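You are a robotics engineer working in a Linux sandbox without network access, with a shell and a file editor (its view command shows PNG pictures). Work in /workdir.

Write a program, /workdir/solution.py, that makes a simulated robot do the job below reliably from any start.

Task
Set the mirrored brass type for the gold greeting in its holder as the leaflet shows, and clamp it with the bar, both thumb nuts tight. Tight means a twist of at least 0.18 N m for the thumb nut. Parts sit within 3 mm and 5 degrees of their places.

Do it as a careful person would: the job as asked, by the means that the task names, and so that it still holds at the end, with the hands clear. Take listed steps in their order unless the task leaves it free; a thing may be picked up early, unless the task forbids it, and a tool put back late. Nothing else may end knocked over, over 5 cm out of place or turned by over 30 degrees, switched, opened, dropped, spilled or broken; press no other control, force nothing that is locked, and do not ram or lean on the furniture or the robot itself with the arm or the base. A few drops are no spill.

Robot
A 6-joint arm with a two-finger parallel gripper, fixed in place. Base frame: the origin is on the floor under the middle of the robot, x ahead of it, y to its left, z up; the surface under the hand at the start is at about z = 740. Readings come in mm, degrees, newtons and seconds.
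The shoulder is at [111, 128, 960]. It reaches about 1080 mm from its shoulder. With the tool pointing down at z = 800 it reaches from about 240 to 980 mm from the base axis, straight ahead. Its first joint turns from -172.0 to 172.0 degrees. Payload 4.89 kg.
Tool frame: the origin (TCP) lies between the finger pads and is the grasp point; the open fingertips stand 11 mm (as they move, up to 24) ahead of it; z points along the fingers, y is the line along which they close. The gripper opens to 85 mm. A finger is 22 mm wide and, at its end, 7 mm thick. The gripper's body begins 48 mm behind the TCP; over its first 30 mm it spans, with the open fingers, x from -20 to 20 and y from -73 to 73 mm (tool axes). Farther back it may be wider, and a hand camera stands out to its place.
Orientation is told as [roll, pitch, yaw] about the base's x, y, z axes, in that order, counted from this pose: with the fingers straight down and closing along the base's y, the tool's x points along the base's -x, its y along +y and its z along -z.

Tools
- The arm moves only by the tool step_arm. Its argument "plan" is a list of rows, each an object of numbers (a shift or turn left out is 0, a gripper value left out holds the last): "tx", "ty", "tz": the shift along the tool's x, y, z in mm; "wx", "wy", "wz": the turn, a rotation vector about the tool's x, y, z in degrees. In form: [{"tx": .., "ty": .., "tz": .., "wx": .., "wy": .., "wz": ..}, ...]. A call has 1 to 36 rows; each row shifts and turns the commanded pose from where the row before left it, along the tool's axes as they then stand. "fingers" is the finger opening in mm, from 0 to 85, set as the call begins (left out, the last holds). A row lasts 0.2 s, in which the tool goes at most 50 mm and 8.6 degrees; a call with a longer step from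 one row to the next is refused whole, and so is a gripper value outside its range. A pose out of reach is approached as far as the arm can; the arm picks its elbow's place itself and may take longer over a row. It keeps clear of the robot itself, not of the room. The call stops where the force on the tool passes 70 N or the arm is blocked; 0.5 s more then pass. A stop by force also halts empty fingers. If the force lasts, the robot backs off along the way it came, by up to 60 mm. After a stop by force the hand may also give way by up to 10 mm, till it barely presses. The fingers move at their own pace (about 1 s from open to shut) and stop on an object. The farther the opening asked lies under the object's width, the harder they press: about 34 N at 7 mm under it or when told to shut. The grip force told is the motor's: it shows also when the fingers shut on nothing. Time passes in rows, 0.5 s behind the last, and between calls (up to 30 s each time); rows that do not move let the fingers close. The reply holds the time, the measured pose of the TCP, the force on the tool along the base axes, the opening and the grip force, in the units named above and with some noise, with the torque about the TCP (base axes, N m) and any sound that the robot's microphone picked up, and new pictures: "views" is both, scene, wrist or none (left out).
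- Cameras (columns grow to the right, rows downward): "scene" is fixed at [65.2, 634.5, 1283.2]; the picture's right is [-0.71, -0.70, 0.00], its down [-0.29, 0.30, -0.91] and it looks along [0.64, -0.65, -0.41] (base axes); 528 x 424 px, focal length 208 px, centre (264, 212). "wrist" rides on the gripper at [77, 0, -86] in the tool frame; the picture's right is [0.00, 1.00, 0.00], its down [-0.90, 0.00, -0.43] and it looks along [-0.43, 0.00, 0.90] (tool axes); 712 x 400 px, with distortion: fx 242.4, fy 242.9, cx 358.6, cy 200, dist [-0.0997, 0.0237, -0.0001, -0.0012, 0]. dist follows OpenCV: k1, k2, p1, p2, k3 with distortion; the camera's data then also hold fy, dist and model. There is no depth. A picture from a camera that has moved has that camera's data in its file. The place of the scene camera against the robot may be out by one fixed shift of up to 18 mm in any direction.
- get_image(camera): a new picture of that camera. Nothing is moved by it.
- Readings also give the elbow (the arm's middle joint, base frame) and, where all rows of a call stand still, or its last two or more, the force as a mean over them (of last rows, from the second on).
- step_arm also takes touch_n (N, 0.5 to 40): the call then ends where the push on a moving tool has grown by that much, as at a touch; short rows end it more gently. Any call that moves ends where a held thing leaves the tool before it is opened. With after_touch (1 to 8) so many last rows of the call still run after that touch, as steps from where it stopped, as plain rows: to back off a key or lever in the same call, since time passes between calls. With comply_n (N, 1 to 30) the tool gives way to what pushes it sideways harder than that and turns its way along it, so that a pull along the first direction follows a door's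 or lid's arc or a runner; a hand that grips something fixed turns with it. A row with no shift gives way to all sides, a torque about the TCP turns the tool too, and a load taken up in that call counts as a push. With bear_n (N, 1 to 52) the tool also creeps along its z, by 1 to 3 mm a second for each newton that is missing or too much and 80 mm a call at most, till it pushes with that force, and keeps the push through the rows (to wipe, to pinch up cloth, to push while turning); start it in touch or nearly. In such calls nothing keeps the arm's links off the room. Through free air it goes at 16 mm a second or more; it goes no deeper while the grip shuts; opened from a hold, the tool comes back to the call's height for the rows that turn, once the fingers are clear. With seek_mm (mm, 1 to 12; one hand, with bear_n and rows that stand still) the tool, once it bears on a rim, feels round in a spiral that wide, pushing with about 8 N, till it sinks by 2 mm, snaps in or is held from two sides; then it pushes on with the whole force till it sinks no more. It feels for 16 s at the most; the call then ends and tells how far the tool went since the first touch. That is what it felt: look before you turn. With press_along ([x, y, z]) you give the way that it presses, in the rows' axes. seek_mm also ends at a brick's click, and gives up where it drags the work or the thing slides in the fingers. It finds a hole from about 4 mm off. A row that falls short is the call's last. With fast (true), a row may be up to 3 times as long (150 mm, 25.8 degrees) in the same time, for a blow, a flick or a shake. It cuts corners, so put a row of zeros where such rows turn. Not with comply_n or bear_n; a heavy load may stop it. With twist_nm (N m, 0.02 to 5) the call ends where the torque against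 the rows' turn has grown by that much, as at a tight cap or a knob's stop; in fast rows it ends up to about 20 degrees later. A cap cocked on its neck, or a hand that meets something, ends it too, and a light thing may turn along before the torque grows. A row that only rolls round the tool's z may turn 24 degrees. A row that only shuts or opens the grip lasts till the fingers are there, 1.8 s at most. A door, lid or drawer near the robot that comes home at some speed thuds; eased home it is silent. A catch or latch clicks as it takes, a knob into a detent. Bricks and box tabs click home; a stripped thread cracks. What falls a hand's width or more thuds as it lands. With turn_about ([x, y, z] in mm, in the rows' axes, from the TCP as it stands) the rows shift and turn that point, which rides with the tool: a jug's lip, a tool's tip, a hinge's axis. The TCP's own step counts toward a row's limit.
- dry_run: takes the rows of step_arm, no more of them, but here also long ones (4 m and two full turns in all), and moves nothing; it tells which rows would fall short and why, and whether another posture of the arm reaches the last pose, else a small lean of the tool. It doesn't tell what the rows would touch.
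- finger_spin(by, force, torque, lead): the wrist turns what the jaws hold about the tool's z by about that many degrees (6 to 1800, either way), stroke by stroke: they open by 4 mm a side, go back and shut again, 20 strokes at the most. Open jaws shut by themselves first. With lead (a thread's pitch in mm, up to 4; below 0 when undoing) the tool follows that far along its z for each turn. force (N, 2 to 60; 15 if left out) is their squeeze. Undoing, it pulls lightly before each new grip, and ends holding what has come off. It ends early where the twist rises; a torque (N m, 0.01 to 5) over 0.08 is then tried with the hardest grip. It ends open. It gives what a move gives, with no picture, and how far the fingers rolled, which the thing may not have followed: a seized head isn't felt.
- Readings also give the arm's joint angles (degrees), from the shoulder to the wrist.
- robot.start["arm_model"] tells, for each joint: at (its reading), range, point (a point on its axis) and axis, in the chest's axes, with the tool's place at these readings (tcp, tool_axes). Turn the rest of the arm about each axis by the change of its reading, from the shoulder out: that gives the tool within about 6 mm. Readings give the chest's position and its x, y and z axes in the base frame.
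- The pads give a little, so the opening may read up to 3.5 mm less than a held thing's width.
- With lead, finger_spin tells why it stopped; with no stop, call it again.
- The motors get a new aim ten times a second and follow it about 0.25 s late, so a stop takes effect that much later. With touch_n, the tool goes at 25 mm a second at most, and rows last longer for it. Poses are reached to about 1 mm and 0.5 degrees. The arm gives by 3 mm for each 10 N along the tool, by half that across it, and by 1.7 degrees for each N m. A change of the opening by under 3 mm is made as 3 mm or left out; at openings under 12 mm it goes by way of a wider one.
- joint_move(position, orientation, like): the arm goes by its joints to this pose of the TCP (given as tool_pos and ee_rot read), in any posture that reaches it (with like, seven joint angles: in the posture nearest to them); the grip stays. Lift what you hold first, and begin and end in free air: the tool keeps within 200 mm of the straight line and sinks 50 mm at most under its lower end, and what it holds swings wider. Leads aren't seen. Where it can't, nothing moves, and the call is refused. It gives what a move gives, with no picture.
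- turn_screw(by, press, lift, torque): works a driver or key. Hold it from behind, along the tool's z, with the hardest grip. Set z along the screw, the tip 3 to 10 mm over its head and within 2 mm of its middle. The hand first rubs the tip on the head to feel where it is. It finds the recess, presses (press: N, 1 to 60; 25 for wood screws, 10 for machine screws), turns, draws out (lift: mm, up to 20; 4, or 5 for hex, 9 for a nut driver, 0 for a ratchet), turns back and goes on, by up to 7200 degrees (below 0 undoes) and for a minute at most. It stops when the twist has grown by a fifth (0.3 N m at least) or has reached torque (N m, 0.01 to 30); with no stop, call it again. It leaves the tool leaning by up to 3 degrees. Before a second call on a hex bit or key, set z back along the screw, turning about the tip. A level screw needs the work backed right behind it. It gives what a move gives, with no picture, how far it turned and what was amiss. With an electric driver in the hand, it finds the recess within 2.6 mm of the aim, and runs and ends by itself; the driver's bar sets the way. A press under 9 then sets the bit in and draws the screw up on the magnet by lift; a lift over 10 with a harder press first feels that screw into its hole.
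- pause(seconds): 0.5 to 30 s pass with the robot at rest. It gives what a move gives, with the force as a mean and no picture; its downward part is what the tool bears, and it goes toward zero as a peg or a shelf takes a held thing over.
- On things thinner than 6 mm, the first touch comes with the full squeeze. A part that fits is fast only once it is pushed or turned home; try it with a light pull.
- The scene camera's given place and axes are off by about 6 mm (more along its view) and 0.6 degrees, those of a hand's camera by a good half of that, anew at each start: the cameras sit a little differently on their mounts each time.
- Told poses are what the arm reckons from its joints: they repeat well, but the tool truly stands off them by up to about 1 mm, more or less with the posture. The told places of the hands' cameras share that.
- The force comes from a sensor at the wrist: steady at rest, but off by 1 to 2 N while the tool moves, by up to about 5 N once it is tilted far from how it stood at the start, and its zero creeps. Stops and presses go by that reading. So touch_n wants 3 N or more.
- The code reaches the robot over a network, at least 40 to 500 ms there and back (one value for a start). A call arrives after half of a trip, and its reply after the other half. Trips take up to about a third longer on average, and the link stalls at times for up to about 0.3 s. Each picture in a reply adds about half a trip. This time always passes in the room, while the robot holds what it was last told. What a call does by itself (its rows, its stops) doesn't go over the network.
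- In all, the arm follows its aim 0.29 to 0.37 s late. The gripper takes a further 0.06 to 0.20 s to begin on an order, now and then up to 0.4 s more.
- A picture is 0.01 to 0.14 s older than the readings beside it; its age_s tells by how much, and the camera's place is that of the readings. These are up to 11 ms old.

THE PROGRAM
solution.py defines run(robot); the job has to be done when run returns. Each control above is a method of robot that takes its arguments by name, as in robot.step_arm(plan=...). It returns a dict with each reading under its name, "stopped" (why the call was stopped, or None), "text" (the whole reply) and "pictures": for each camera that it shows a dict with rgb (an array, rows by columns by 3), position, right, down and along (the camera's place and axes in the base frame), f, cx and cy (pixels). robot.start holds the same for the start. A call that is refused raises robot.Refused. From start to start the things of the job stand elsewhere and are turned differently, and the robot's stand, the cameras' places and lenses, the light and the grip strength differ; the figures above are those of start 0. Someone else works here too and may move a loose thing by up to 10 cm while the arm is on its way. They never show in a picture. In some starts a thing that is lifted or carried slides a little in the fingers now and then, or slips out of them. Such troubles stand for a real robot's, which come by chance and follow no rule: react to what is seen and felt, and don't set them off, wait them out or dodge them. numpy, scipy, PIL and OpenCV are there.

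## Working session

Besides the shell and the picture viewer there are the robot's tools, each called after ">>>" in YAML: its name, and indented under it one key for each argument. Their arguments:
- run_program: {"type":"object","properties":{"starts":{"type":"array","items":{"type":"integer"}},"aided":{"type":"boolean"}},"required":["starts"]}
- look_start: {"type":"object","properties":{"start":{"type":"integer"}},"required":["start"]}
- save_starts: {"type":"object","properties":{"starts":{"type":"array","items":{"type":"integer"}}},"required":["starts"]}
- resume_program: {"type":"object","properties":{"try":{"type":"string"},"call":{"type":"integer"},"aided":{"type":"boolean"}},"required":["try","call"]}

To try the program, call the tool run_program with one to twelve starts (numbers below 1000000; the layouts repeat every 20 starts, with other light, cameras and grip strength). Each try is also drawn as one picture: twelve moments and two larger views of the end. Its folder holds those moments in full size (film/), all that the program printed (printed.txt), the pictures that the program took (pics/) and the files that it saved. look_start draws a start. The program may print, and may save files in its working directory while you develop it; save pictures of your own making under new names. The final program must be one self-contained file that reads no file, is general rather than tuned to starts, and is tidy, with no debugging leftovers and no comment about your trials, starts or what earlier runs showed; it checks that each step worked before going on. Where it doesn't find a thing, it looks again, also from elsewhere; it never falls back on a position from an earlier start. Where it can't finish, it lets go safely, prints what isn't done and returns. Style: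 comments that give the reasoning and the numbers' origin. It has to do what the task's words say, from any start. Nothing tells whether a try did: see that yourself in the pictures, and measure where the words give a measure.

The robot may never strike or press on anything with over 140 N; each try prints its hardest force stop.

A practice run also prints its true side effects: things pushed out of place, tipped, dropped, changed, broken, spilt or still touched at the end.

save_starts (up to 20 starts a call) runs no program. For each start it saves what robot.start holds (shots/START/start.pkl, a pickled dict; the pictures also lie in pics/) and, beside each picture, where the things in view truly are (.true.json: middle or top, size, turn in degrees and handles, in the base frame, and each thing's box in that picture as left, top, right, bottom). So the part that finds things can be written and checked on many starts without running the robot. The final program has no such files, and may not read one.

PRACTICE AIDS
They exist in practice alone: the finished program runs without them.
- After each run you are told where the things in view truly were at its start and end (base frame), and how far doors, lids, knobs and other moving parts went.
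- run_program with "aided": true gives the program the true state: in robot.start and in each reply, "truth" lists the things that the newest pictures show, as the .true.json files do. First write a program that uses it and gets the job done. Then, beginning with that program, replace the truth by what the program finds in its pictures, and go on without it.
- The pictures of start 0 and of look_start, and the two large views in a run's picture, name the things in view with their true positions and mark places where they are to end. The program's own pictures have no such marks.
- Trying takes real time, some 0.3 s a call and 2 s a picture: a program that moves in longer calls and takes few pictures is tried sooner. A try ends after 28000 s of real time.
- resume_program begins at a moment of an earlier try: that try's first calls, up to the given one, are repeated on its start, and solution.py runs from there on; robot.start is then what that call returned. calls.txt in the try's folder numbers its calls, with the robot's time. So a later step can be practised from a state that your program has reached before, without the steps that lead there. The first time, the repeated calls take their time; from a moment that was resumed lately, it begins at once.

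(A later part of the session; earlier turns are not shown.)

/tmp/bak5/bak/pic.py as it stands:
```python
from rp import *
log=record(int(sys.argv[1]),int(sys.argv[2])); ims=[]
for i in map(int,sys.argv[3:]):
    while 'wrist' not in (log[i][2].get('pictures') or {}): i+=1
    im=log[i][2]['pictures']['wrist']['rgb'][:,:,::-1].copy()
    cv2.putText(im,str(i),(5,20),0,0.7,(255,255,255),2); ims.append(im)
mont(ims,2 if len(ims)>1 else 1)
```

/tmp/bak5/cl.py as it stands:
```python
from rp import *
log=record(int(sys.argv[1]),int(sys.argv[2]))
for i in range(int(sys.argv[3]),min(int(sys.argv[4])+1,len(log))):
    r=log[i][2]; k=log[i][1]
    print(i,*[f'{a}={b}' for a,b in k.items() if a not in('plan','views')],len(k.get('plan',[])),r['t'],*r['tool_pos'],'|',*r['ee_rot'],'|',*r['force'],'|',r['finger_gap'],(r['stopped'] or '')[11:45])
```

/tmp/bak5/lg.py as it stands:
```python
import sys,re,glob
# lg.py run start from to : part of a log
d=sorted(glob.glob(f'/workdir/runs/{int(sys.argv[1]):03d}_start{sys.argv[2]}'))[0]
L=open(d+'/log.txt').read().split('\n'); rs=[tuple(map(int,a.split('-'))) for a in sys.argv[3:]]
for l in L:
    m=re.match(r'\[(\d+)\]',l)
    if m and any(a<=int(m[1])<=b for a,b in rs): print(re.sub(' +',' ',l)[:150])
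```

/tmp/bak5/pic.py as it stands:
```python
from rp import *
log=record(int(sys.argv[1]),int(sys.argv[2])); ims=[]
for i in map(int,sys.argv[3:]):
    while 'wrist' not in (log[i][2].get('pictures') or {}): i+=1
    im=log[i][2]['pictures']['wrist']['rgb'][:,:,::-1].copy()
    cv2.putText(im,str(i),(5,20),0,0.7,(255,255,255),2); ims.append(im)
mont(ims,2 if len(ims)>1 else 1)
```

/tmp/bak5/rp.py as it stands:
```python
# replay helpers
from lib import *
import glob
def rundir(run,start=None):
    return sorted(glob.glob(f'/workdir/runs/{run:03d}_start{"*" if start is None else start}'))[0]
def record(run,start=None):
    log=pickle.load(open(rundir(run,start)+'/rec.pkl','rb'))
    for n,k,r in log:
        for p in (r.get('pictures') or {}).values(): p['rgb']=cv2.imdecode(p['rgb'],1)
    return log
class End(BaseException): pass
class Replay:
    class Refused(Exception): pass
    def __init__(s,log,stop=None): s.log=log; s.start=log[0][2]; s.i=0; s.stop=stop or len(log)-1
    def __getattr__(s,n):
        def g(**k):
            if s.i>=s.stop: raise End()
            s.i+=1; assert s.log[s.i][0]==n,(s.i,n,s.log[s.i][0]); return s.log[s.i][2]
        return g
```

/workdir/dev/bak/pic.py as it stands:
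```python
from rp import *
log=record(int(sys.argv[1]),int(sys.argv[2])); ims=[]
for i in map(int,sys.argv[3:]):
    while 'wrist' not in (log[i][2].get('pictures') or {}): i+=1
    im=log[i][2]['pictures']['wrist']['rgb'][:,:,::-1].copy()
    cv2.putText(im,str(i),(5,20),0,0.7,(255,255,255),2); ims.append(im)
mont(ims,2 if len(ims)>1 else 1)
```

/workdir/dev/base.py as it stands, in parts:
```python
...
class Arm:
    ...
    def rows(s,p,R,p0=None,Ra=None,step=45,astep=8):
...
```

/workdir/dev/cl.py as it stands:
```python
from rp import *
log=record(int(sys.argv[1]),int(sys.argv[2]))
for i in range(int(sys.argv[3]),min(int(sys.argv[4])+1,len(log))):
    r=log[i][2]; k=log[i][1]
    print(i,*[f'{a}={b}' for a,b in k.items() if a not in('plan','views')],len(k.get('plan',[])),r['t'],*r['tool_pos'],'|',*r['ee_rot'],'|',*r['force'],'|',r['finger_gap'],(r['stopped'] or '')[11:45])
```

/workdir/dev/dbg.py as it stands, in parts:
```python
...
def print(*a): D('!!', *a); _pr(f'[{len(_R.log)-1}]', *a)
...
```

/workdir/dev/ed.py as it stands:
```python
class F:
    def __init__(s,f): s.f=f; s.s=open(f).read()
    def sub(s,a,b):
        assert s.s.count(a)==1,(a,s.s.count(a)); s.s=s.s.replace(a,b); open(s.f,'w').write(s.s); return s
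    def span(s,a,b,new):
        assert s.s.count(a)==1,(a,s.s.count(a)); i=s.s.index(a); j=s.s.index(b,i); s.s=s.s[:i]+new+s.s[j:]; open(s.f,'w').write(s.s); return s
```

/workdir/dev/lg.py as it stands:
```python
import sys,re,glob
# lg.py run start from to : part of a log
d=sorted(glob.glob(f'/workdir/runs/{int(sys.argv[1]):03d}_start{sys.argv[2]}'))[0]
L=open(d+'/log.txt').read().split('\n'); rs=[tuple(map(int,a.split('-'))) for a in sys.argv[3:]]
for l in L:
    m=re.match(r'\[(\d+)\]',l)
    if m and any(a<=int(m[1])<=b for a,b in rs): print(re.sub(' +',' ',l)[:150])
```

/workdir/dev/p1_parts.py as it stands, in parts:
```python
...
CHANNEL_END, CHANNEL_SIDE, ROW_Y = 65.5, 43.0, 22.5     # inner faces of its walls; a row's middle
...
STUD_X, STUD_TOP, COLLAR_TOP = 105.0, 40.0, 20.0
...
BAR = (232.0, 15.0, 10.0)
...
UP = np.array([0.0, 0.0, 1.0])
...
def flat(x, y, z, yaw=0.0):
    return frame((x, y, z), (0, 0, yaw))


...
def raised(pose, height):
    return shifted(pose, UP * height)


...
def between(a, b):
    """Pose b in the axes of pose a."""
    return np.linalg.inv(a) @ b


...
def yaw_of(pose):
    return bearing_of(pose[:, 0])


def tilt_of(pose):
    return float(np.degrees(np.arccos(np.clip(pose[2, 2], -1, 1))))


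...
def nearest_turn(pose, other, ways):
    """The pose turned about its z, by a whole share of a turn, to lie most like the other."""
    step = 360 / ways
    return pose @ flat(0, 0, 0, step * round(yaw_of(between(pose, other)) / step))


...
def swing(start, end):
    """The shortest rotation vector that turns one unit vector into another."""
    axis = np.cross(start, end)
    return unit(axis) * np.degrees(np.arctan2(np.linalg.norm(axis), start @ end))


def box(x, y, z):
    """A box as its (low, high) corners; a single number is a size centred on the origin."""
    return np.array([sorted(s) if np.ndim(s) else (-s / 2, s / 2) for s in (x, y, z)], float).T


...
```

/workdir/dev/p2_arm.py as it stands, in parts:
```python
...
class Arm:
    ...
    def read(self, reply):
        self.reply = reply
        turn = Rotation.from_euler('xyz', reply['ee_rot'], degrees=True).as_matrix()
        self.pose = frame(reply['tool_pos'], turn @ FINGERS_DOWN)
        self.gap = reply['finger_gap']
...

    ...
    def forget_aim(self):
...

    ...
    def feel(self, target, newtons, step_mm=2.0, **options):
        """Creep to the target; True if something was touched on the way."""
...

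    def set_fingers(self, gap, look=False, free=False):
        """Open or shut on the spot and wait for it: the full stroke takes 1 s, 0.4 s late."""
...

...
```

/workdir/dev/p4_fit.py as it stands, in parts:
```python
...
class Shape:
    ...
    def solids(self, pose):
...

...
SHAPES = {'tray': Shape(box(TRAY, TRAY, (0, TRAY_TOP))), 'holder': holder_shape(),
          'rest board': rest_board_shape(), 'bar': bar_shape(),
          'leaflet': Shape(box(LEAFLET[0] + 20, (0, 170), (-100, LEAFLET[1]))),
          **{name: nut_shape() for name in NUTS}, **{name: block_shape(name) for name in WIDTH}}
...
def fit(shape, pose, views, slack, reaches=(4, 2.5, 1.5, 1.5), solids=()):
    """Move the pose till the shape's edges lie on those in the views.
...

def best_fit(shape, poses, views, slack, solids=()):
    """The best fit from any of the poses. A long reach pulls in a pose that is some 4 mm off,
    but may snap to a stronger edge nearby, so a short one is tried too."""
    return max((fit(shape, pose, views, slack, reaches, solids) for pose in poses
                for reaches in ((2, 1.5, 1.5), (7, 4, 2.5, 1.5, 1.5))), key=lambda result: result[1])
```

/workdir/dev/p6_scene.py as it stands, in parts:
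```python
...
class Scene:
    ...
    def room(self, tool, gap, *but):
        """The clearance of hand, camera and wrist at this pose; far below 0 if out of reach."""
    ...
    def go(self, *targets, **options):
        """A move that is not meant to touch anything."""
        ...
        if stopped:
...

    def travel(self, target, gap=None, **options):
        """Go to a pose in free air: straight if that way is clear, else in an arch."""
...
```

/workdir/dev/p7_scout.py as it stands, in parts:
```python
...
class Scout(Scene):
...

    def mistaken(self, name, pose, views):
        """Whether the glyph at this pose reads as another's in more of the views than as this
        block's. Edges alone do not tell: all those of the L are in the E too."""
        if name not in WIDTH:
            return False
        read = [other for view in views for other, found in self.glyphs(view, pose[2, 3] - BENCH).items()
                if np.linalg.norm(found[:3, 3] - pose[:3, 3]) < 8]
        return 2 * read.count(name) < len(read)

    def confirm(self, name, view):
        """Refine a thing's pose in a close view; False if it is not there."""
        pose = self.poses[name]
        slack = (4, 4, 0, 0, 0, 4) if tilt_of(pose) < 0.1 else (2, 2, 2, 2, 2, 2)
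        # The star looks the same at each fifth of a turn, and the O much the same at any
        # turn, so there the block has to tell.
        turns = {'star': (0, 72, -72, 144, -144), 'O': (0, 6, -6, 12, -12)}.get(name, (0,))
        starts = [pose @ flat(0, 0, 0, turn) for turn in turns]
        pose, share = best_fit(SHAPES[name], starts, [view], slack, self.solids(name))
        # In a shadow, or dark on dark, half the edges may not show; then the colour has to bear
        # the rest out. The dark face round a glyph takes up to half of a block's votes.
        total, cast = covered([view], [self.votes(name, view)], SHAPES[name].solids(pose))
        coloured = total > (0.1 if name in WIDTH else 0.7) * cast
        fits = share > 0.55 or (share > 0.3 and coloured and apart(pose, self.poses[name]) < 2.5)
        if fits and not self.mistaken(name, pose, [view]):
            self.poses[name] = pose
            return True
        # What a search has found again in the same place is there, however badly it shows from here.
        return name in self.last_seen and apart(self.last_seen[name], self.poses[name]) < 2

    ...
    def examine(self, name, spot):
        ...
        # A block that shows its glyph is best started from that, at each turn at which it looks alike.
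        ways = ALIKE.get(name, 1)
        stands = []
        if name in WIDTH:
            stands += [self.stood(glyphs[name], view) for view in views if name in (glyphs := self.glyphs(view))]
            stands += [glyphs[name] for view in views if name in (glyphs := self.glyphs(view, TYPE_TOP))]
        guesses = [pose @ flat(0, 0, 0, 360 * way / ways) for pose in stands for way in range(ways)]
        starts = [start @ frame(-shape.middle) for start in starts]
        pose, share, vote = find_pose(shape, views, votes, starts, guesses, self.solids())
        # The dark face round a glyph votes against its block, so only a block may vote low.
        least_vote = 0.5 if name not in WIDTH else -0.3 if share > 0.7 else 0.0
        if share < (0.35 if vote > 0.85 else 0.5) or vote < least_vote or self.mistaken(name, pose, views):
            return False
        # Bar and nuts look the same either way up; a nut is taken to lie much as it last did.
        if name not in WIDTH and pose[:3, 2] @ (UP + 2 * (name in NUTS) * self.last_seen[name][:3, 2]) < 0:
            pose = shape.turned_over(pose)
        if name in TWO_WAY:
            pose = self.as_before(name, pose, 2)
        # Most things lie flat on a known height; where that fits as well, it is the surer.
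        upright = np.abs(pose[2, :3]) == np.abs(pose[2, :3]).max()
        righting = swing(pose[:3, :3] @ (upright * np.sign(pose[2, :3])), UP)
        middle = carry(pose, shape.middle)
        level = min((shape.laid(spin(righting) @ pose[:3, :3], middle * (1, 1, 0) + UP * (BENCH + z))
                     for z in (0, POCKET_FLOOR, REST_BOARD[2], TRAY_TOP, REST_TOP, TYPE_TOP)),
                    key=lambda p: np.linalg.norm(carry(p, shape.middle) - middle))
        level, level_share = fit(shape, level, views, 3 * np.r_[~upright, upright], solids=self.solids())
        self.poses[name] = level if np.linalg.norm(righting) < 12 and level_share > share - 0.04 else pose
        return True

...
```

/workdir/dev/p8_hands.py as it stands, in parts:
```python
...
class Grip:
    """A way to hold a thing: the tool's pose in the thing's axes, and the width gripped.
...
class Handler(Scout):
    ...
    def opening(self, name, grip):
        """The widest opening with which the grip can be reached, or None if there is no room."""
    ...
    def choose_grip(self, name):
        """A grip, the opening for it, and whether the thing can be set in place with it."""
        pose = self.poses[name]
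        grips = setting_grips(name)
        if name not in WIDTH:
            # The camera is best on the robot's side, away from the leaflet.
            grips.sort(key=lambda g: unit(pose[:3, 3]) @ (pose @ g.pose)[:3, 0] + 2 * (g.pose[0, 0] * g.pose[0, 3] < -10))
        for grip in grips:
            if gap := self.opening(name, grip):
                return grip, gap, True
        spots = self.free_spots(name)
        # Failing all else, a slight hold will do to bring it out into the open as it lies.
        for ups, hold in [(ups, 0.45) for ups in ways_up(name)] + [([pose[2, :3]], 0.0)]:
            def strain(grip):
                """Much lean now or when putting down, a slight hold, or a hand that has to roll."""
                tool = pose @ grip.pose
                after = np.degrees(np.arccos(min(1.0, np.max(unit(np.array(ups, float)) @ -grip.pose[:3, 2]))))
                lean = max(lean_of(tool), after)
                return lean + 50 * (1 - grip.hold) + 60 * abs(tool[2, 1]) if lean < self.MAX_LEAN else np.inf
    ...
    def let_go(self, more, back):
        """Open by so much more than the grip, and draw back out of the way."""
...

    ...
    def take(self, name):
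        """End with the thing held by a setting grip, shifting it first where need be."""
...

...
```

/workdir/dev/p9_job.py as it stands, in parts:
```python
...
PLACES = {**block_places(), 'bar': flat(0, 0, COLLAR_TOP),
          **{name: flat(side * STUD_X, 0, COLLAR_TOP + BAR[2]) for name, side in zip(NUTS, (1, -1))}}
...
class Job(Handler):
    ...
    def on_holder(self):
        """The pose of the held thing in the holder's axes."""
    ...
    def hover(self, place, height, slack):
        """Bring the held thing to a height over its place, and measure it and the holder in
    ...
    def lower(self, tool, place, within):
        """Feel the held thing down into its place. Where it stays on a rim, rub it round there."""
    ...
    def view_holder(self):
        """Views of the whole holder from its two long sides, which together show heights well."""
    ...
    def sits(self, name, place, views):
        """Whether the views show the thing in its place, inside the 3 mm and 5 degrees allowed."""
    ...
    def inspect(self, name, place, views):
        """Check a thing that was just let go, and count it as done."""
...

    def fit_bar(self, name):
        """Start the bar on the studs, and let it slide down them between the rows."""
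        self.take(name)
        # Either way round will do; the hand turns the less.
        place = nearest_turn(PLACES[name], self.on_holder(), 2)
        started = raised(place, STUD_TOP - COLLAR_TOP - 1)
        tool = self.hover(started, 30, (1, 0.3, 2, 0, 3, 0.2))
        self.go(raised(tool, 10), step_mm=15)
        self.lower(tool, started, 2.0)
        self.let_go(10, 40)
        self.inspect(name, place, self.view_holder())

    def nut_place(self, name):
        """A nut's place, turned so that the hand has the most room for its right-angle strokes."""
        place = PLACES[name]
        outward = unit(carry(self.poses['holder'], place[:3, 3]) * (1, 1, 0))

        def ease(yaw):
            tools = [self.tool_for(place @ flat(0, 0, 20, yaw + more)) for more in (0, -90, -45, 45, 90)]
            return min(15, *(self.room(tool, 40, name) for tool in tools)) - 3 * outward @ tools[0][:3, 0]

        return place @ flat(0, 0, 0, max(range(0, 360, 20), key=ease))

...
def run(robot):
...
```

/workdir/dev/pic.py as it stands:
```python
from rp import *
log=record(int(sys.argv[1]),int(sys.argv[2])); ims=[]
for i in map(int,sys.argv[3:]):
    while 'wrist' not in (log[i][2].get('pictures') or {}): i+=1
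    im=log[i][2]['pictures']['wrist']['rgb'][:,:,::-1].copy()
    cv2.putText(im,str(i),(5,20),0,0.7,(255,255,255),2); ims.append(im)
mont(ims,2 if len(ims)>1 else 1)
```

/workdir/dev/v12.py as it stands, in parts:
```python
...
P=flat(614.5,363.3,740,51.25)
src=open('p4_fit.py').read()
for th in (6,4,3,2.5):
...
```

>>> run_program:
  starts: [217,223,224,225,226,227,228]

```text
start 217: the program ran to its end; ended at 2341 s after 678 calls; force stops 0; side effects: none; picture: runs/042_start217/film.png
truly, at the start (base frame, mm): type holder middle [682.0, 314.0, 760.0], turned -25.0 degrees; brass star block middle [470.0, 393.0, 763.0], turned -45.0 degrees; letter w block middle [385.0, 479.0, 763.0], turned -45.0 degrees; letter i block middle [586.0, 509.0, 763.0], turned -45.0 degrees; letter t block middle [528.0, 451.0, 763.0], turned -45.0 degrees; letter h block middle [544.0, 551.0, 763.0], turned -45.0 degrees; letter l block middle [444.0, 536.0, 763.0], turned -45.0 degrees; letter o block middle [486.0, 494.0, 763.0], turned -45.0 degrees; letter v block middle [343.0, 521.0, 763.0], turned -45.0 degrees; letter e block middle [502.0, 594.0, 763.0], turned -45.0 degrees; brass heart block middle [428.0, 436.0, 763.0], turned -45.0 degrees; clamp bar middle [831.0, 173.0, 764.0], turned 45.0 degrees; thumb nut middle [876.0, 90.0, 755.0], turned 54.0 degrees
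truly, at the end (base frame, mm): type holder middle [682.0, 314.0, 760.0], turned -25.0 degrees; brass star block middle [624.0, 316.0, 768.0], turned 155.0 degrees; letter w block middle [652.0, 303.0, 768.0], turned 155.0 degrees; letter i block middle [675.0, 293.0, 768.0], turned 155.0 degrees; letter t block middle [694.0, 284.0, 768.0], turned 155.0 degrees; letter h block middle [719.0, 273.0, 768.0], turned 154.0 degrees; letter l block middle [641.0, 358.0, 768.0], turned 155.0 degrees; letter o block middle [664.0, 347.0, 768.0], turned 155.0 degrees; letter v block middle [689.0, 335.0, 768.0], turned 155.0 degrees; letter e block middle [712.0, 325.0, 768.0], turned 156.0 degrees; brass heart block middle [736.0, 314.0, 768.0], turned 156.0 degrees; clamp bar middle [684.0, 314.0, 785.0], turned 155.0 degrees; thumb nut middle [974.0, 213.0, 753.0], turned -74.0 degrees; thumb nut middle [876.0, 90.0, 755.0], turned 54.0 degrees; clamp board middle [852.0, 152.0, 749.0], turned -45.0 degrees; leaflet middle [814.0, 547.0, 873.0], turned -48.0 degrees
[343] Setback: the heart is not where it was 
[463] Setback: there was no room to grip the bar 
[493] Setback: there was no room to grip the bar 
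[523] Setback: there was no room to grip the bar 
[536] Setback: there was no room to grip the bar 
[600] Setback: there was no room to grip the bar 
[612] Setback: the bar is not in the fingers 
[633] Setback: the bar does not sit in its place 
[677] Cannot go on: the bar was not found 9
[678] Not done: bar not in place, first nut not in place, second nut not in place, first nut not tight, second nut not tight 9

start 223: the program ran to its end; ended at 1517 s after 401 calls; force stops 0; side effects: none; picture: runs/042_start223/film.png
truly, at the start (base frame, mm): type holder middle [663.0, 270.0, 760.0], turned -149.0 degrees; brass star block middle [528.0, 351.0, 763.0], turned -39.0 degrees; letter w block middle [435.0, 427.0, 763.0], turned -39.0 degrees; letter i block middle [632.0, 479.0, 763.0], turned -39.0 degrees; letter t block middle [580.0, 415.0, 763.0], turned -39.0 degrees; letter h block middle [586.0, 517.0, 763.0], turned -39.0 degrees; letter l block middle [487.0, 491.0, 763.0], turned -39.0 degrees; letter o block middle [534.0, 453.0, 763.0], turned -39.0 degrees; letter v block middle [389.0, 465.0, 763.0], turned -39.0 degrees; letter e block middle [539.0, 554.0, 763.0], turned -39.0 degrees; brass heart block middle [482.0, 389.0, 763.0], turned -39.0 degrees; clamp bar middle [881.0, 133.0, 764.0], turned 46.0 degrees; thumb nut middle [1008.0, 132.0, 755.0], turned -34.0 degrees; thumb nut middle [971.0, 77.0, 755.0], turned 146.0 degrees
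truly, at the end (base frame, mm): type holder middle [663.0, 270.0, 760.0], turned -149.0 degrees; brass star block middle [697.0, 317.0, 768.0], turned 31.0 degrees; letter w block middle [671.0, 301.0, 768.0], turned 31.0 degrees; letter i block middle [649.0, 288.0, 768.0], turned 31.0 degrees; letter t block middle [631.0, 278.0, 768.0], turned 31.0 degrees; letter h block middle [608.0, 264.0, 768.0], turned 31.0 degrees; letter l block middle [722.0, 280.0, 768.0], turned 31.0 degrees; letter o block middle [700.0, 267.0, 768.0], turned 31.0 degrees; letter v block middle [676.0, 252.0, 768.0], turned 31.0 degrees; letter e block middle [655.0, 240.0, 768.0], turned 31.0 degrees; brass heart block middle [632.0, 226.0, 768.0], turned 31.0 degrees; clamp bar middle [663.0, 270.0, 765.0], turned 31.0 degrees; thumb nut middle [573.0, 216.0, 776.0], turned -146.0 degrees; thumb nut middle [753.0, 324.0, 776.0], turned -123.0 degrees; type board middle [510.0, 472.0, 746.0], turned -39.0 degrees; leaflet middle [905.0, 466.0, 873.0], turned -45.0 degrees
[220] Setback: the bar is not where it was 
[401] The type is set and clamped, both nuts tight. 6

start 224: the program ran to its end; ended at 1715 s after 471 calls; force stops 0; side effects: none; picture: runs/042_start224/film.png
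truly, at the start (base frame, mm): type holder middle [626.0, 293.0, 760.0], turned 94.0 degrees; brass star block middle [451.0, 396.0, 763.0], turned -48.0 degrees; letter w block middle [371.0, 486.0, 763.0], turned -48.0 degrees; letter i block middle [574.0, 505.0, 763.0], turned -48.0 degrees; letter t block middle [513.0, 450.0, 763.0], turned -48.0 degrees; letter h block middle [534.0, 550.0, 763.0], turned -48.0 degrees; letter l block middle [433.0, 540.0, 763.0], turned -48.0 degrees; letter o block middle [473.0, 495.0, 763.0], turned -48.0 degrees; letter v block middle [332.0, 530.0, 763.0], turned -48.0 degrees; letter e block middle [494.0, 595.0, 763.0], turned -48.0 degrees; brass heart block middle [411.0, 441.0, 763.0], turned -48.0 degrees; clamp bar middle [847.0, 168.0, 764.0], turned 47.0 degrees; thumb nut middle [932.0, 191.0, 755.0], turned 40.0 degrees; thumb nut middle [978.0, 165.0, 755.0], turned 139.0 degrees
truly, at the end (base frame, mm): type holder middle [626.0, 293.0, 760.0], turned 94.0 degrees; brass star block middle [600.0, 345.0, 768.0], turned 94.0 degrees; letter w block middle [602.0, 314.0, 768.0], turned 94.0 degrees; letter i block middle [604.0, 289.0, 768.0], turned 94.0 degrees; letter t block middle [605.0, 269.0, 768.0], turned 94.0 degrees; letter h block middle [607.0, 242.0, 768.0], turned 94.0 degrees; letter l block middle [645.0, 350.0, 768.0], turned 94.0 degrees; letter o block middle [647.0, 325.0, 768.0], turned -86.0 degrees; letter v block middle [648.0, 297.0, 768.0], turned 94.0 degrees; letter e block middle [650.0, 272.0, 768.0], turned 94.0 degrees; brass heart block middle [652.0, 245.0, 768.0], turned 94.0 degrees; clamp bar middle [626.0, 293.0, 765.0], turned 93.0 degrees; thumb nut middle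 [619.0, 398.0, 776.0], turned 89.0 degrees; thumb nut middle [633.0, 188.0, 776.0], turned 14.0 degrees; leaflet middle [870.0, 502.0, 873.0], turned -45.0 degrees; type board middle [453.0, 518.0, 746.0], turned -48.0 degrees
[471] The type is set and clamped, both nuts tight. 7

start 225: the program ran to its end; ended at 1700 s after 465 calls; force stops 0; side effects: none; picture: runs/042_start225/film.png
truly, at the start (base frame, mm): type holder middle [712.0, 275.0, 760.0], turned 67.0 degrees; brass star block middle [561.0, 398.0, 763.0], turned -45.0 degrees; letter w block middle [476.0, 483.0, 763.0], turned -45.0 degrees; letter i block middle [740.0, 511.0, 756.0], turned -32.0 degrees; letter t block middle [619.0, 456.0, 763.0], turned -45.0 degrees; letter h block middle [634.0, 556.0, 763.0], turned -45.0 degrees; letter l block middle [534.0, 541.0, 763.0], turned -45.0 degrees; letter o block middle [576.0, 499.0, 763.0], turned -45.0 degrees; letter v block middle [433.0, 525.0, 763.0], turned -45.0 degrees; letter e block middle [592.0, 599.0, 763.0], turned -45.0 degrees; brass heart block middle [518.0, 441.0, 763.0], turned -45.0 degrees; clamp bar middle [902.0, 173.0, 764.0], turned 45.0 degrees; thumb nut middle [1030.0, 183.0, 755.0], turned -151.0 degrees; thumb nut middle [951.0, 66.0, 752.0], turned -165.0 degrees
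truly, at the end (base frame, mm): type holder middle [712.0, 275.0, 760.0], turned 67.0 degrees; brass star block middle [712.0, 333.0, 768.0], turned 67.0 degrees; letter w block middle [700.0, 305.0, 768.0], turned 67.0 degrees; letter i block middle [690.0, 281.0, 768.0], turned 67.0 degrees; letter t block middle [682.0, 262.0, 768.0], turned 67.0 degrees; letter h block middle [672.0, 237.0, 768.0], turned 67.0 degrees; letter l block middle [754.0, 317.0, 768.0], turned 67.0 degrees; letter o block middle [744.0, 294.0, 768.0], turned 67.0 degrees; letter v block middle [733.0, 268.0, 768.0], turned 67.0 degrees; letter e block middle [724.0, 245.0, 768.0], turned 67.0 degrees; brass heart block middle [713.0, 221.0, 768.0], turned 67.0 degrees; clamp bar middle [712.0, 275.0, 765.0], turned 67.0 degrees; thumb nut middle [671.0, 178.0, 776.0], turned 100.0 degrees; thumb nut middle [752.0, 372.0, 776.0], turned -107.0 degrees; clamp board middle [923.0, 152.0, 749.0], turned -45.0 degrees; leaflet middle [931.0, 516.0, 873.0], turned -44.0 degrees
[300] Setback: there was no room to grip the heart 
[465] The type is set and clamped, both nuts tight. 6

start 226: the program ran to its end; ended at 1397 s after 403 calls; force stops 0; side effects: none; picture: runs/042_start226/film.png
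truly, at the start (base frame, mm): type holder middle [683.0, -271.0, 760.0], turned 86.0 degrees; brass star block middle [504.0, -48.0, 763.0], turned -98.0 degrees; letter w block middle [521.0, 71.0, 763.0], turned -98.0 degrees; letter i block middle [666.0, -72.0, 763.0], turned -98.0 degrees; letter t block middle [585.0, -60.0, 763.0], turned -98.0 degrees; letter h block middle [674.0, -13.0, 763.0], turned -98.0 degrees; letter l block middle [602.0, 59.0, 763.0], turned -98.0 degrees; letter o block middle [593.0, -1.0, 763.0], turned -98.0 degrees; letter v block middle [530.0, 130.0, 763.0], turned -98.0 degrees; letter e block middle [683.0, 47.0, 763.0], turned -98.0 degrees; brass heart block middle [512.0, 11.0, 763.0], turned -98.0 degrees; clamp bar middle [609.0, -488.0, 764.0], turned 6.0 degrees; thumb nut middle [563.0, -531.0, 755.0], turned -161.0 degrees; thumb nut middle [732.0, -566.0, 755.0], turned 136.0 degrees; type board middle [598.0, 29.0, 746.0], turned -98.0 degrees; letter k block middle [611.0, 118.0, 763.0], turned -98.0 degrees
truly, at the end (base frame, mm): type holder middle [683.0, -271.0, 760.0], turned 86.0 degrees; brass star block middle [664.0, -216.0, 768.0], turned 86.0 degrees; letter w block middle [662.0, -247.0, 768.0], turned 86.0 degrees; letter i block middle [661.0, -272.0, 768.0], turned 86.0 degrees; letter t block middle [659.0, -293.0, 768.0], turned 86.0 degrees; letter h block middle [658.0, -320.0, 768.0], turned 86.0 degrees; letter l block middle [709.0, -217.0, 768.0], turned 86.0 degrees; letter o block middle [707.0, -242.0, 768.0], turned 86.0 degrees; letter v block middle [706.0, -270.0, 768.0], turned 86.0 degrees; letter e block middle [704.0, -295.0, 768.0], turned 86.0 degrees; brass heart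 block middle [702.0, -323.0, 768.0], turned 86.0 degrees; clamp bar middle [684.0, -271.0, 765.0], turned 86.0 degrees; thumb nut middle [690.0, -166.0, 776.0], turned -133.0 degrees; thumb nut middle [676.0, -376.0, 776.0], turned 44.0 degrees; leaflet middle [868.0, -254.0, 873.0], turned -92.0 degrees; clamp board middle [613.0, -518.0, 749.0], turned -84.0 degrees
[237] Setback: the bar is not in the fingers 
[249] Setback: the bar is not in the fingers 
[261] Setback: the bar is not in the fingers 
[275] Setback: the bar is not in the fingers 
[403] The type is set and clamped, both nuts tight. 4

start 227: the program ran to its end; ended at 1997 s after 564 calls; force stops 0; side effects: none; picture: runs/042_start227/film.png
truly, at the start (base frame, mm): type holder middle [613.0, -282.0, 760.0], turned 23.0 degrees; brass star block middle [485.0, -116.0, 763.0], turned -92.0 degrees; letter w block middle [489.0, 4.0, 763.0], turned -92.0 degrees; letter i block middle [649.0, -121.0, 763.0], turned -92.0 degrees; letter t block middle [567.0, -118.0, 763.0], turned -92.0 degrees; letter h block middle [651.0, -61.0, 763.0], turned -92.0 degrees; letter l block middle [735.0, -14.0, 750.0], turned -4.0 degrees; letter o block middle [569.0, -58.0, 763.0], turned -92.0 degrees; letter v block middle [491.0, 64.0, 763.0], turned -92.0 degrees; letter e block middle [653.0, -1.0, 763.0], turned -92.0 degrees; brass heart block middle [487.0, -56.0, 763.0], turned -92.0 degrees; clamp bar middle [626.0, -519.0, 764.0], turned -6.0 degrees; thumb nut middle [613.0, -606.0, 755.0], turned -45.0 degrees; thumb nut middle [555.0, -575.0, 755.0], turned -64.0 degrees; letter k block middle [573.0, 61.0, 763.0], turned -92.0 degrees; type board middle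 [570.0, -29.0, 746.0], turned -92.0 degrees
truly, at the end (base frame, mm): type holder middle [613.0, -282.0, 760.0], turned 23.0 degrees; brass star block middle [653.0, -241.0, 768.0], turned 23.0 degrees; letter w block middle [625.0, -253.0, 768.0], turned 23.0 degrees; letter i block middle [602.0, -263.0, 768.0], turned 23.0 degrees; letter t block middle [583.0, -270.0, 768.0], turned 23.0 degrees; letter h block middle [558.0, -281.0, 768.0], turned 23.0 degrees; letter l block middle [673.0, -281.0, 768.0], turned 23.0 degrees; letter o block middle [650.0, -291.0, 768.0], turned 23.0 degrees; letter v block middle [624.0, -302.0, 768.0], turned 23.0 degrees; letter e block middle [601.0, -312.0, 768.0], turned 23.0 degrees; brass heart block middle [576.0, -322.0, 768.0], turned 22.0 degrees; clamp bar middle [614.0, -283.0, 765.0], turned 23.0 degrees; thumb nut middle [710.0, -241.0, 776.0], turned -19.0 degrees; thumb nut middle [516.0, -323.0, 776.0], turned -148.0 degrees; leaflet middle [872.0, -317.0, 873.0], turned -89.0 degrees; type board middle [570.0, -29.0, 746.0], turned -92.0 degrees
[564] The type is set and clamped, both nuts tight. 8

start 228: the program ran to its end; ended at 1739 s after 481 calls; force stops 0; side effects: none; picture: runs/042_start228/film.png
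truly, at the start (base frame, mm): type holder middle [415.0, 552.0, 760.0], turned -65.0 degrees; brass star block middle [122.0, 473.0, 756.0], turned 90.0 degrees; letter w block middle [95.0, 528.0, 763.0], turned 0.0 degrees; letter i block middle [215.0, 692.0, 763.0], turned 0.0 degrees; letter t block middle [215.0, 610.0, 763.0], turned 0.0 degrees; letter h block middle [155.0, 692.0, 763.0], turned 0.0 degrees; letter l block middle [95.0, 610.0, 763.0], turned 0.0 degrees; letter o block middle [155.0, 610.0, 763.0], turned 0.0 degrees; letter v block middle [35.0, 528.0, 763.0], turned 0.0 degrees; letter e block middle [95.0, 692.0, 763.0], turned 0.0 degrees; brass heart block middle [155.0, 528.0, 763.0], turned 0.0 degrees; clamp bar middle [616.0, 622.0, 764.0], turned 89.0 degrees; thumb nut middle [730.0, 634.0, 751.0], turned -30.0 degrees; thumb nut middle [558.0, 745.0, 746.0], turned -13.0 degrees; letter k block middle [35.0, 610.0, 763.0], turned 0.0 degrees; type board middle [125.0, 610.0, 746.0], turned 0.0 degrees
truly, at the end (base frame, mm): type holder middle [415.0, 553.0, 760.0], turned -65.0 degrees; brass star block middle [372.0, 591.0, 768.0], turned 115.0 degrees; letter w block middle [385.0, 564.0, 768.0], turned 115.0 degrees; letter i block middle [396.0, 541.0, 768.0], turned 115.0 degrees; letter t block middle [405.0, 522.0, 768.0], turned 115.0 degrees; letter h block middle [417.0, 498.0, 768.0], turned 115.0 degrees; letter l block middle [412.0, 612.0, 768.0], turned 115.0 degrees; letter o block middle [422.0, 590.0, 768.0], turned 115.0 degrees; letter v block middle [434.0, 564.0, 768.0], turned 115.0 degrees; letter e block middle [445.0, 542.0, 768.0], turned 115.0 degrees; brass heart block middle [457.0,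 518.0, 768.0], turned 115.0 degrees; clamp bar middle [416.0, 552.0, 765.0], turned 115.0 degrees; thumb nut middle [370.0, 647.0, 776.0], turned -159.0 degrees; thumb nut middle [460.0, 458.0, 776.0], turned -71.0 degrees; clamp board middle [646.0, 622.0, 749.0], turned -1.0 degrees; leaflet middle [410.0, 870.0, 873.0], turned 0.0 degrees
[183] Setback: the L is not in the fingers 
[351] Setback: the first nut went down past the start of the thread 
[356] Setback: the first nut has to be turned over 
[409] Setback: the fingers met something on the way to the second nut 
[481] The type is set and clamped, both nuts tight. 6
```

```bash
cd /workdir/dev; python3 lg.py 42 217 600-680 | grep -v "spot" | cut -c1-130; echo; python3 lg.py 42 226 224-300 | grep -v "spot\|recover\|review\|fit_bar\|search" | cut -c1-120 | head -28; python3 pic.py 42 217 628 632 633 637
```

```text
[600] !! Setback: there was no room to grip the bar
[600] recover t 2041.40
[602] search bar t 2044.50
[603] examine bar [607. 158.3 764. ] t 2048.40
[606] find_pose [609.3 163.9 741.3] tilt 17.56 yaw 121.14 share 0.94 vote 0.9550856
[606] fit examine ['bar'] [ 0.1 -0.2 0. 0. -0. -0. ] 0.90
[606] review t 2061.30
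[608] fit_bar bar t 2071.50
[608] grip [20. 0. 29.4] lean 17.56 20.00 True at [609.3 163.9 741.3]
[609] fit confirm bar [-0.3 0.7 4.6 -0.3 -2.4 -0.2] 0.72
[612] !! Setback: the bar is not in the fingers
[612] recover t 2081.80
[614] search bar t 2084.80
[615] examine bar [604.1 161. 764. ] t 2088.30
[618] find_pose [609.7 164.1 740.1] tilt 1.52 yaw -58.47 share 0.92 vote 0.9679256
[618] fit examine ['bar'] [-0. 0. 0. 0. 0. -0.] 0.90
[618] review t 2100.60
[620] fit_bar bar t 2111.10
[620] grip [-20. 0. 29.4] lean 0.00 31.00 True at [609.8 164.2 740. ]
[621] fit confirm bar [-0.4 -0.4 0. -0. 0. -0.1] 0.90
[627] fit hover bar [-0.2 0.3 0. 0. -0.2 -0.3] 1.00
[629] feel True [-1. -0.3 20.1] yaw 179.36 F [ 0.3 0.6 -1.7] M [-0.8 0.4 0. ] gap 14.80
[633] fit sits bar [-0. -1.6 4.4 0.9 -3. 2.7] 0.31
[633] !! Setback: the bar does not sit in its place
[633] recover t 2143.90
[635] search bar t 2146.50
[636] examine bar [698.8 311.3 764. ] t 2151.20
[639] find_pose [683. 311.1 788.6] tilt 141.67 yaw 154.68 share 0.47 vote 0.25449073
[640] examine bar [704.8 311.3 764. ] t 2168.90
[643] find_pose [683. 310.9 788.6] tilt 141.53 yaw 154.64 share 0.49 vote 0.33871096
[646] examine bar [740.8 311.3 764. ] t 2193.80
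[649] find_pose [682.8 311.1 788.4] tilt 147.05 yaw 154.71 share 0.49 vote 0.4348841
[650] examine bar [767.8 203.3 764. ] t 2211.20
[653] find_pose [751.5 295.1 754.3] tilt 114.76 yaw -12.78 share 0.25 vote -0.41332477
[654] examine bar [674.8 341.3 764. ] t 2230.00
[657] find_pose [683.3 310.9 788. ] tilt 145.41 yaw -25.30 share 0.48 vote 0.38811558
[658] examine bar [701.8 341.3 764. ] t 2247.80
[661] find_pose [683. 311.1 787.9] tilt 148.79 yaw -25.28 share 0.49 vote 0.42206016
[662] examine bar [734.8 308.3 764. ] t 2265.20
[665] find_pose [682.8 311.1 788.2] tilt 145.09 yaw 154.70 share 0.49 vote 0.43288365
[666] examine bar [671.8 314.3 764. ] t 2284.80
[669] find_pose [682.8 310.9 788.3] tilt 138.72 yaw 154.69 share 0.52 vote 0.34613383
[670] examine bar [728.8 341.3 764. ] t 2305.40
[673] find_pose [682.7 310.3 781.7] tilt 51.33 yaw 154.67 share 0.48 vote 0.5254466
[674] examine bar [851.8 281.3 764. ] t 2325.10
[677] find_pose [755.3 274.6 791.7] tilt 111.47 yaw -22.88 share 0.27 vote -0.28548434
[677] !! Cannot go on: the bar was not found
[678] !! Not done: bar not in place, first nut not in place, second nut not in place, first nut not tight, second nut not tight

[225] !! Setback: dropped
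[228] examine bar [ 643.2 -391.2 764. ] t 611.30
[231] find_pose [ 643.4 -391.1 770.3] tilt 15.20 yaw 39.02 share 0.73 vote 0.76617473
[231] fit examine ['bar'] [ 1.9 1.1 0. -0. 0. 1.7] 0.38
[233] grip [-20. 0. 29.4] lean 15.20 31.00 True at [ 643.4 -391.1 770.3]
[234] fit confirm bar [ 0.4 -0.1 2. -0.2 0.5 -0.2] 0.67
[237] !! Setback: the bar is not in the fingers
[240] examine bar [ 647.2 -392. 764. ] t 655.60
[243] find_pose [ 643.9 -392. 770.8] tilt 14.87 yaw 38.66 share 0.73 vote 0.8858042
[243] fit examine ['bar'] [2.2 1.5 0. 0. 0. 2. ] 0.41
[245] grip [-20. 0. 29.4] lean 14.87 31.00 True at [ 643.9 -392. 770.8]
[246] fit confirm bar [ 0.5 0. 3.1 -0.3 1.4 0. ] 0.62
[249] !! Setback: the bar is not in the fingers
[252] examine bar [ 646.7 -391.8 764. ] t 697.50
[255] find_pose [ 642.3 -390. 769.1] tilt 10.67 yaw 40.03 share 0.82 vote 0.8595922
[255] fit examine ['bar'] [ 2.3 0.7 0. 0. -0. 0.1] 0.32
[257] grip [-20. 0. 29.4] lean 10.67 31.00 True at [ 642.3 -390. 769.1]
[258] fit confirm bar [ 0.5 -0.2 3.3 0. 2.3 -0.2] 0.77
[261] !! Setback: the bar is not in the fingers
[263] STOP step_arm stopped in row 3: the held thing left the tool; the commanded pose is -0.01 27.30
[263] !! Setback: stopped in row 3: the held thing left the tool; the commanded pose is now the measured one
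[266] examine bar [ 648.6 -393.4 764. ] t 741.50
[269] find_pose [ 643.9 -391.8 768.6] tilt 10.59 yaw 42.98 share 0.80 vote 0.8685802
[269] fit examine ['bar'] [ 2.1 0.7 0. -0. 0. 0.4] 0.37
[271] grip [-20. 0. 29.4] lean 10.59 31.00 True at [ 643.9 -391.8 768.6]
[272] fit confirm bar [ 0.4 -0. 3.5 0.1 2. -0.2] 0.72
[275] !! Setback: the bar is not in the fingers
[277] STOP step_arm stopped in row 3: the held thing left the tool; the commanded pose is -0.01 27.10
```

View /tmp/m.png

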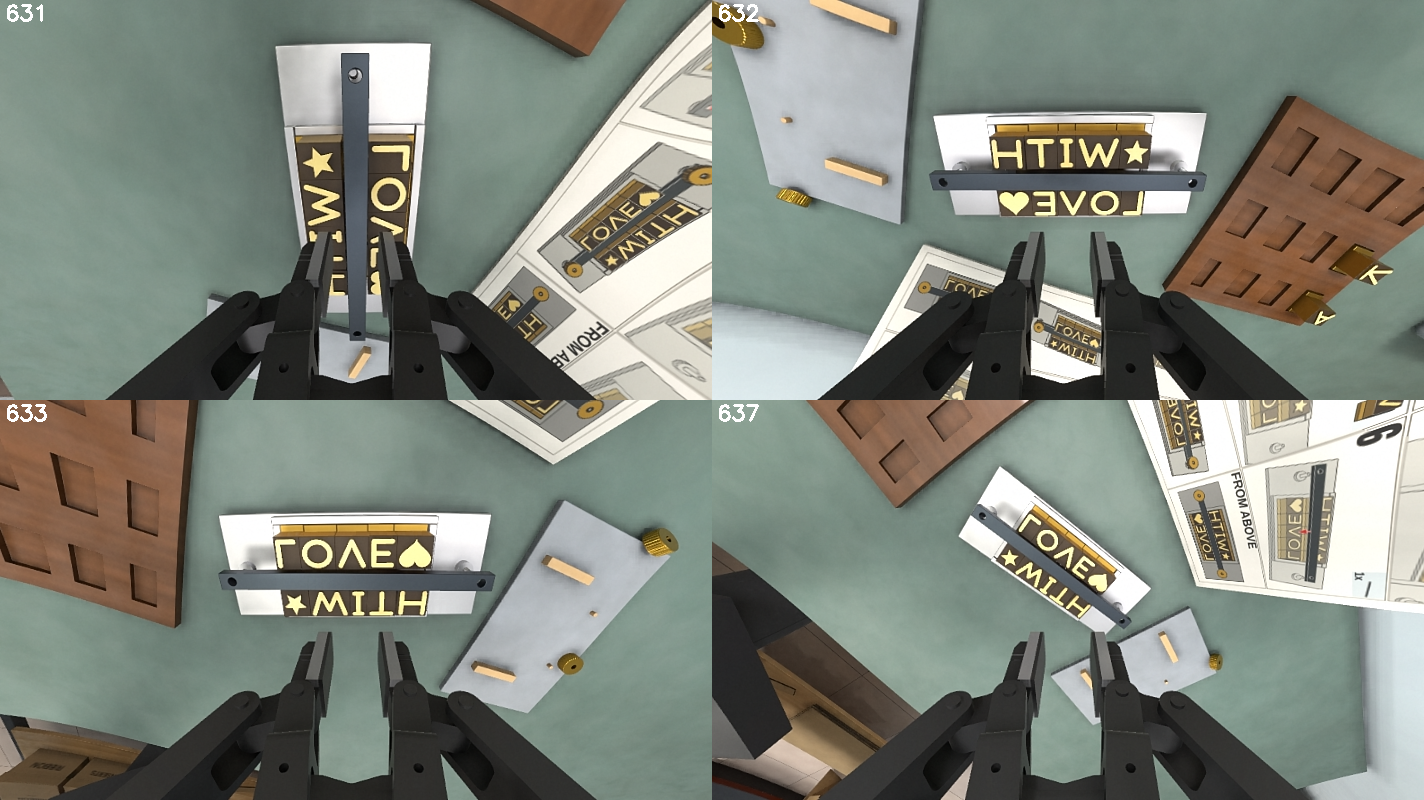

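```bash
cd /workdir/dev; python3 cl.py 42 217 621 630 | cut -c1-110; python3 - <<'E'
import glob,re,numpy as np
R=[]
for d in sorted(glob.glob('/workdir/runs/0[34]*')):
    step=None
    try: L=open(d+'/log.txt').read().split('\n')
    except: continue
    for l in L:
        w=l.split()
        if len(w)>1 and w[1] in('set_block','fit_bar','run_nut_down','put_down'): step=w[1]
        if step=='fit_bar' and len(w)>1 and w[1]=='feel':
            v=[float(x) for x in re.findall(r'-?\d+\.?\d*',l.split(']',1)[1])]; yaw=(v[3]+90)%180-90
            R.append((round(np.hypot(v[0],abs(v[1])+abs(yaw)*1.83),1),v[0],v[1],round(yaw,2),v[2],d[14:].replace('_start','/')))
R.sort(reverse=True); print(len(R),np.median([r[0] for r in R])); print(*R[:8],sep='\n')
E
```

```text
621 fingers=31.0 9 2114.6 599.5 181.7 823.6 | -0.1 -0.3 -59.0 | -1.0 0.1 0.6 | 30.8 
622 fingers=31.0 4 2116.5 598.8 181.8 791.1 | -0.1 -0.2 -59.0 | -1.0 0.0 0.8 | 30.8 
623 touch_n=6 6 2118.5 598.8 182.0 768.9 | -0.1 -0.3 -59.0 | -1.2 -1.1 0.6 | 30.8 
624 fingers=0.0 4 2120.7 598.8 182.0 769.0 | -0.1 -0.3 -59.0 | -1.1 -1.0 0.7 | 14.8 
625 3 2122.1 598.6 181.8 781.3 | -0.1 -0.2 -59.0 | -0.6 -0.5 -2.9 | 14.8 
626 5 2123.9 597.8 181.8 830.1 | -0.1 -0.2 -59.0 | -1.2 -0.8 -3.5 | 14.8 
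627 9 2126.6 665.3 322.5 837.5 | 0.2 -0.2 -25.4 | -1.3 -1.6 -2.5 | 14.8 
628 3 2128.3 664.9 322.4 818.3 | 0.2 -0.2 -25.4 | -1.3 -0.3 -1.8 | 14.8 
629 touch_n=6 9 2131.0 665.3 322.6 809.1 | 0.2 -0.3 -25.4 | -0.5 -0.4 -1.7 | 14.8 row 9: the force on the tool
630 fingers=25.0 3 2132.6 665.3 322.6 809.2 | 0.2 -0.3 -25.4 | -0.6 -0.3 0.7 | 24.3 
46 0.55
(np.float64(1.8), -1.0, -0.3, -0.64, 20.1, '042/217')
(np.float64(1.4), -1.1, 0.2, 0.34, 18.9, '036/1')
(np.float64(1.1), 0.2, -0.4, 0.4, 19.5, '030/3')
(np.float64(1.1), -0.4, -0.5, -0.27, 18.9, '040/218')
(np.float64(1.1), -0.6, 0.2, 0.41, 18.1, '040/216')
(np.float64(1.0), -0.7, -0.3, 0.25, 18.5, '034/9')
(np.float64(0.9), 0.5, -0.3, 0.22, 19.5, '042/227')
(np.float64(0.9), 0.0, 0.5, 0.24, 21.9, '035/14')
```

```bash
cd /workdir/dev; python3 - <<'E'
from ed import F
f=F('p9_job.py')
f.span("    def fit_bar(self, name):","    def nut_place",'''    def line_up(self, tool, height):
        """Come to a height over a pose so that the bar's holes are within 0.7 mm of it, and
        return what to aim at for that. The arm lands up to 1 mm and 0.5 degrees off and
        sticks on small steps, so it aims off by what it missed and comes anew from afar."""
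        aim, detour = tool, flat(3, 3, -8, 2)
        for _ in range(4):
            self.go(raised(aim, height) @ detour, raised(aim, height), step_mm=15, free=False)
            miss = between(raised(tool, height), self.arm.pose)
            if np.linalg.norm(miss[:2, 3]) + STUD_X * abs(miss[1, 0]) < 0.7:
                break
            aim = aim @ np.linalg.inv(flat(*0.8 * miss[:2, 3], 0, 0.8 * yaw_of(miss)))
        return aim

    def ease_bar_down(self):
        """A bar that missed a stud stays on top of it. Each end that is still up is gripped
        between the type and the stud, and rubbed round there till it sinks."""
        arm, gap = self.arm, BAR[1] + 16
        for side in (1, -1):
            tools = [self.poses['holder'] @ Grip((side * 85, 0, STUD_TOP + 2), (0, 0, yaw), BAR[1]).pose
                     for yaw in (0, 180)]
            tool = max(tools, key=lambda t: self.room(t, gap, 'bar'))
            self.travel(raised(tool, 25), gap)
            if not arm.feel(tool, 6, 4):
                arm.set_fingers(0)
                if arm.gap > BAR[1] - 4.5:
                    arm.run([arm.aim] * 6, free=False, bear_n=8, seek_mm=2.5)
                    arm.forget_aim()
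                arm.set_fingers(gap)
            self.go(raised(tool, 25), step_mm=15)

    def fit_bar(self, name):
        """Start the bar on the studs, and let it slide down them between the rows."""
        self.take(name)
        # Either way round will do; the hand turns the less.
        place = nearest_turn(PLACES[name], self.on_holder(), 2)
        started = raised(place, STUD_TOP - COLLAR_TOP - 1)
        tool = self.hover(started, 30, (1, 0.3, 2, 0, 3, 0.2))
        self.lower(self.line_up(tool, 10), started, 2.0)
        self.let_go(10, 40)
        views = self.view_holder()
        if not self.sits(name, place, views):
            self.ease_bar_down()
            views = self.view_holder()
        self.inspect(name, place, views)

''')
f=F('p7_scout.py')
f.sub('''        slack = (4, 4, 0, 0, 0, 4) if tilt_of(pose) < 0.1 else (2, 2, 2, 2, 2, 2)
''','''        # One view cannot tell the height of the bar, and need not for what lies flat.
        slack = 4 * sliding(pose) if tilt_of(pose) < 0.1 or name == 'bar' else (2, 2, 2, 2, 2, 2)
''')
f.sub("pose, share = best_fit(SHAPES[name], starts, [view], slack, self.solids(name))","pose, share = best_fit(SHAPES[name], starts, [view], slack, self.hiding(name))")
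f.sub("starts, guesses, self.solids())","starts, guesses, self.hiding(name))")
f.sub('''        upright = np.abs(pose[2, :3]) == np.abs(pose[2, :3]).max()
        righting = swing(pose[:3, :3] @ (upright * np.sign(pose[2, :3])), UP)
''','''        righting = swing(pose[:3, :3] @ (sliding(pose)[3:] * np.sign(pose[2, :3])), UP)
''')
f.sub("fit(shape, level, views, 3 * np.r_[~upright, upright], solids=self.solids())","fit(shape, level, views, 3 * sliding(level), solids=self.hiding(name))")
f.sub('''    def mistaken(self''','''    def hiding(self, name):
        """The solids that hide a thing's edges. Those of the bar are also lost against the
        dark faces of the set type, as if a box stood over that."""
        over_type = (self.poses['holder'], box(2 * CHANNEL_END, 2 * CHANNEL_SIDE, (0, 70)))
        return self.solids(name) + [over_type] * (name == 'bar' and bool(self.done))

    def mistaken(self''')
F('p4_fit.py').sub('''def best_fit(''','''def sliding(pose):
    """The slack of a thing that can only slide and turn on the level, as it lies."""
    upright = np.arange(3) == np.abs(pose[2, :3]).argmax()
    return 1.0 * np.r_[~upright, upright]


def best_fit(''')
F('p8_hands.py').sub('''        for grip in grips:
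            if gap := self.opening(name, grip):
                return grip, gap, True
''','''        # The shallow grip for setting the bar would miss one that lies at a slant.
        for grip in grips * (name != 'bar' or tilt_of(pose) < 3):
            if gap := self.opening(name, grip):
                return grip, gap, True
''')
E
python3 w6.py 42 217 bar 636 640 603; python3 w6.py 42 226 bar 228 252;  python3 lg.py 42 217 436-600 | grep -a "grip \[\|DROP\|!!\|find_pose\|slide" | cut -c1-120 | head -24
```

```text
636 True [681.53 308.09 781.82] tilt 84.2 yaw 154.7 share 0.58 vote 0.53 [681.53 308.09 781.82]
640 False [682.82 310.57 783.07] tilt 110.4 yaw 154.5 share 0.65 vote 0.48 False
603 True [609.3  163.92 741.26] tilt 17.5 yaw 121.1 share 0.94 vote 0.96 [609.3  163.92 741.26]
228 True [ 643.31 -391.17  770.47] tilt 15.3 yaw 39.0 share 0.76 vote 0.76 [ 643.31 -391.17  770.47]
252 True [ 642.52 -389.86  769.04] tilt 10.4 yaw -140.0 share 0.79 vote 0.86 [ 642.52 -389.86  769.04]
[441] grip [-20. 0. 29.4] lean 0.00 31.00 True at [831.5 173.4 759. ]
[448] DROP bar [677. 309.3 836.5]
[450] !! Setback: dropped
[456] find_pose [694.2 301.7 776.5] tilt 82.22 yaw -27.07 share 0.54 vote 0.6124207
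[458] slide_out bar t 1402.50
[463] !! Setback: there was no room to grip the bar
[469] find_pose [697.2 300.4 776.6] tilt 86.54 yaw 152.87 share 0.53 vote 0.42979243
[473] find_pose [697.4 300.3 776.5] tilt 87.24 yaw -27.14 share 0.51 vote 0.437528
[477] find_pose [697.5 300.4 776.3] tilt 86.18 yaw 152.84 share 0.51 vote 0.39014634
[482] find_pose [885.3 94.4 739.2] tilt 76.70 yaw 47.89 share 0.39 vote -0.90097547
[486] find_pose [697.3 300.3 777.1] tilt 87.22 yaw 152.84 share 0.52 vote 0.5568359
[488] slide_out bar t 1537.80
[493] !! Setback: there was no room to grip the bar
[499] find_pose [698.1 299.8 776.2] tilt 85.77 yaw 153.11 share 0.52 vote 0.49291697
[503] find_pose [698.2 299.6 776.3] tilt 86.13 yaw 153.11 share 0.53 vote 0.44677645
[507] find_pose [698.2 299.7 777. ] tilt 86.41 yaw 153.12 share 0.55 vote 0.4363769
[512] find_pose [888.5 95.9 737.5] tilt 77.49 yaw -131.12 share 0.31 vote -0.8830362
[516] find_pose [697.9 299.6 777.2] tilt 87.02 yaw 153.11 share 0.50 vote 0.58203536
[518] slide_out bar t 1677.00
[523] !! Setback: there was no room to grip the bar
[529] find_pose [705.8 295.6 776.8] tilt 83.25 yaw 153.11 share 0.54 vote 0.5859297
[531] slide_out bar t 1742.00
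[536] !! Setback: there was no room to grip the bar
[542] find_pose [708.4 294.6 778.2] tilt 88.51 yaw -27.12 share 0.54 vote 0.33748692
```

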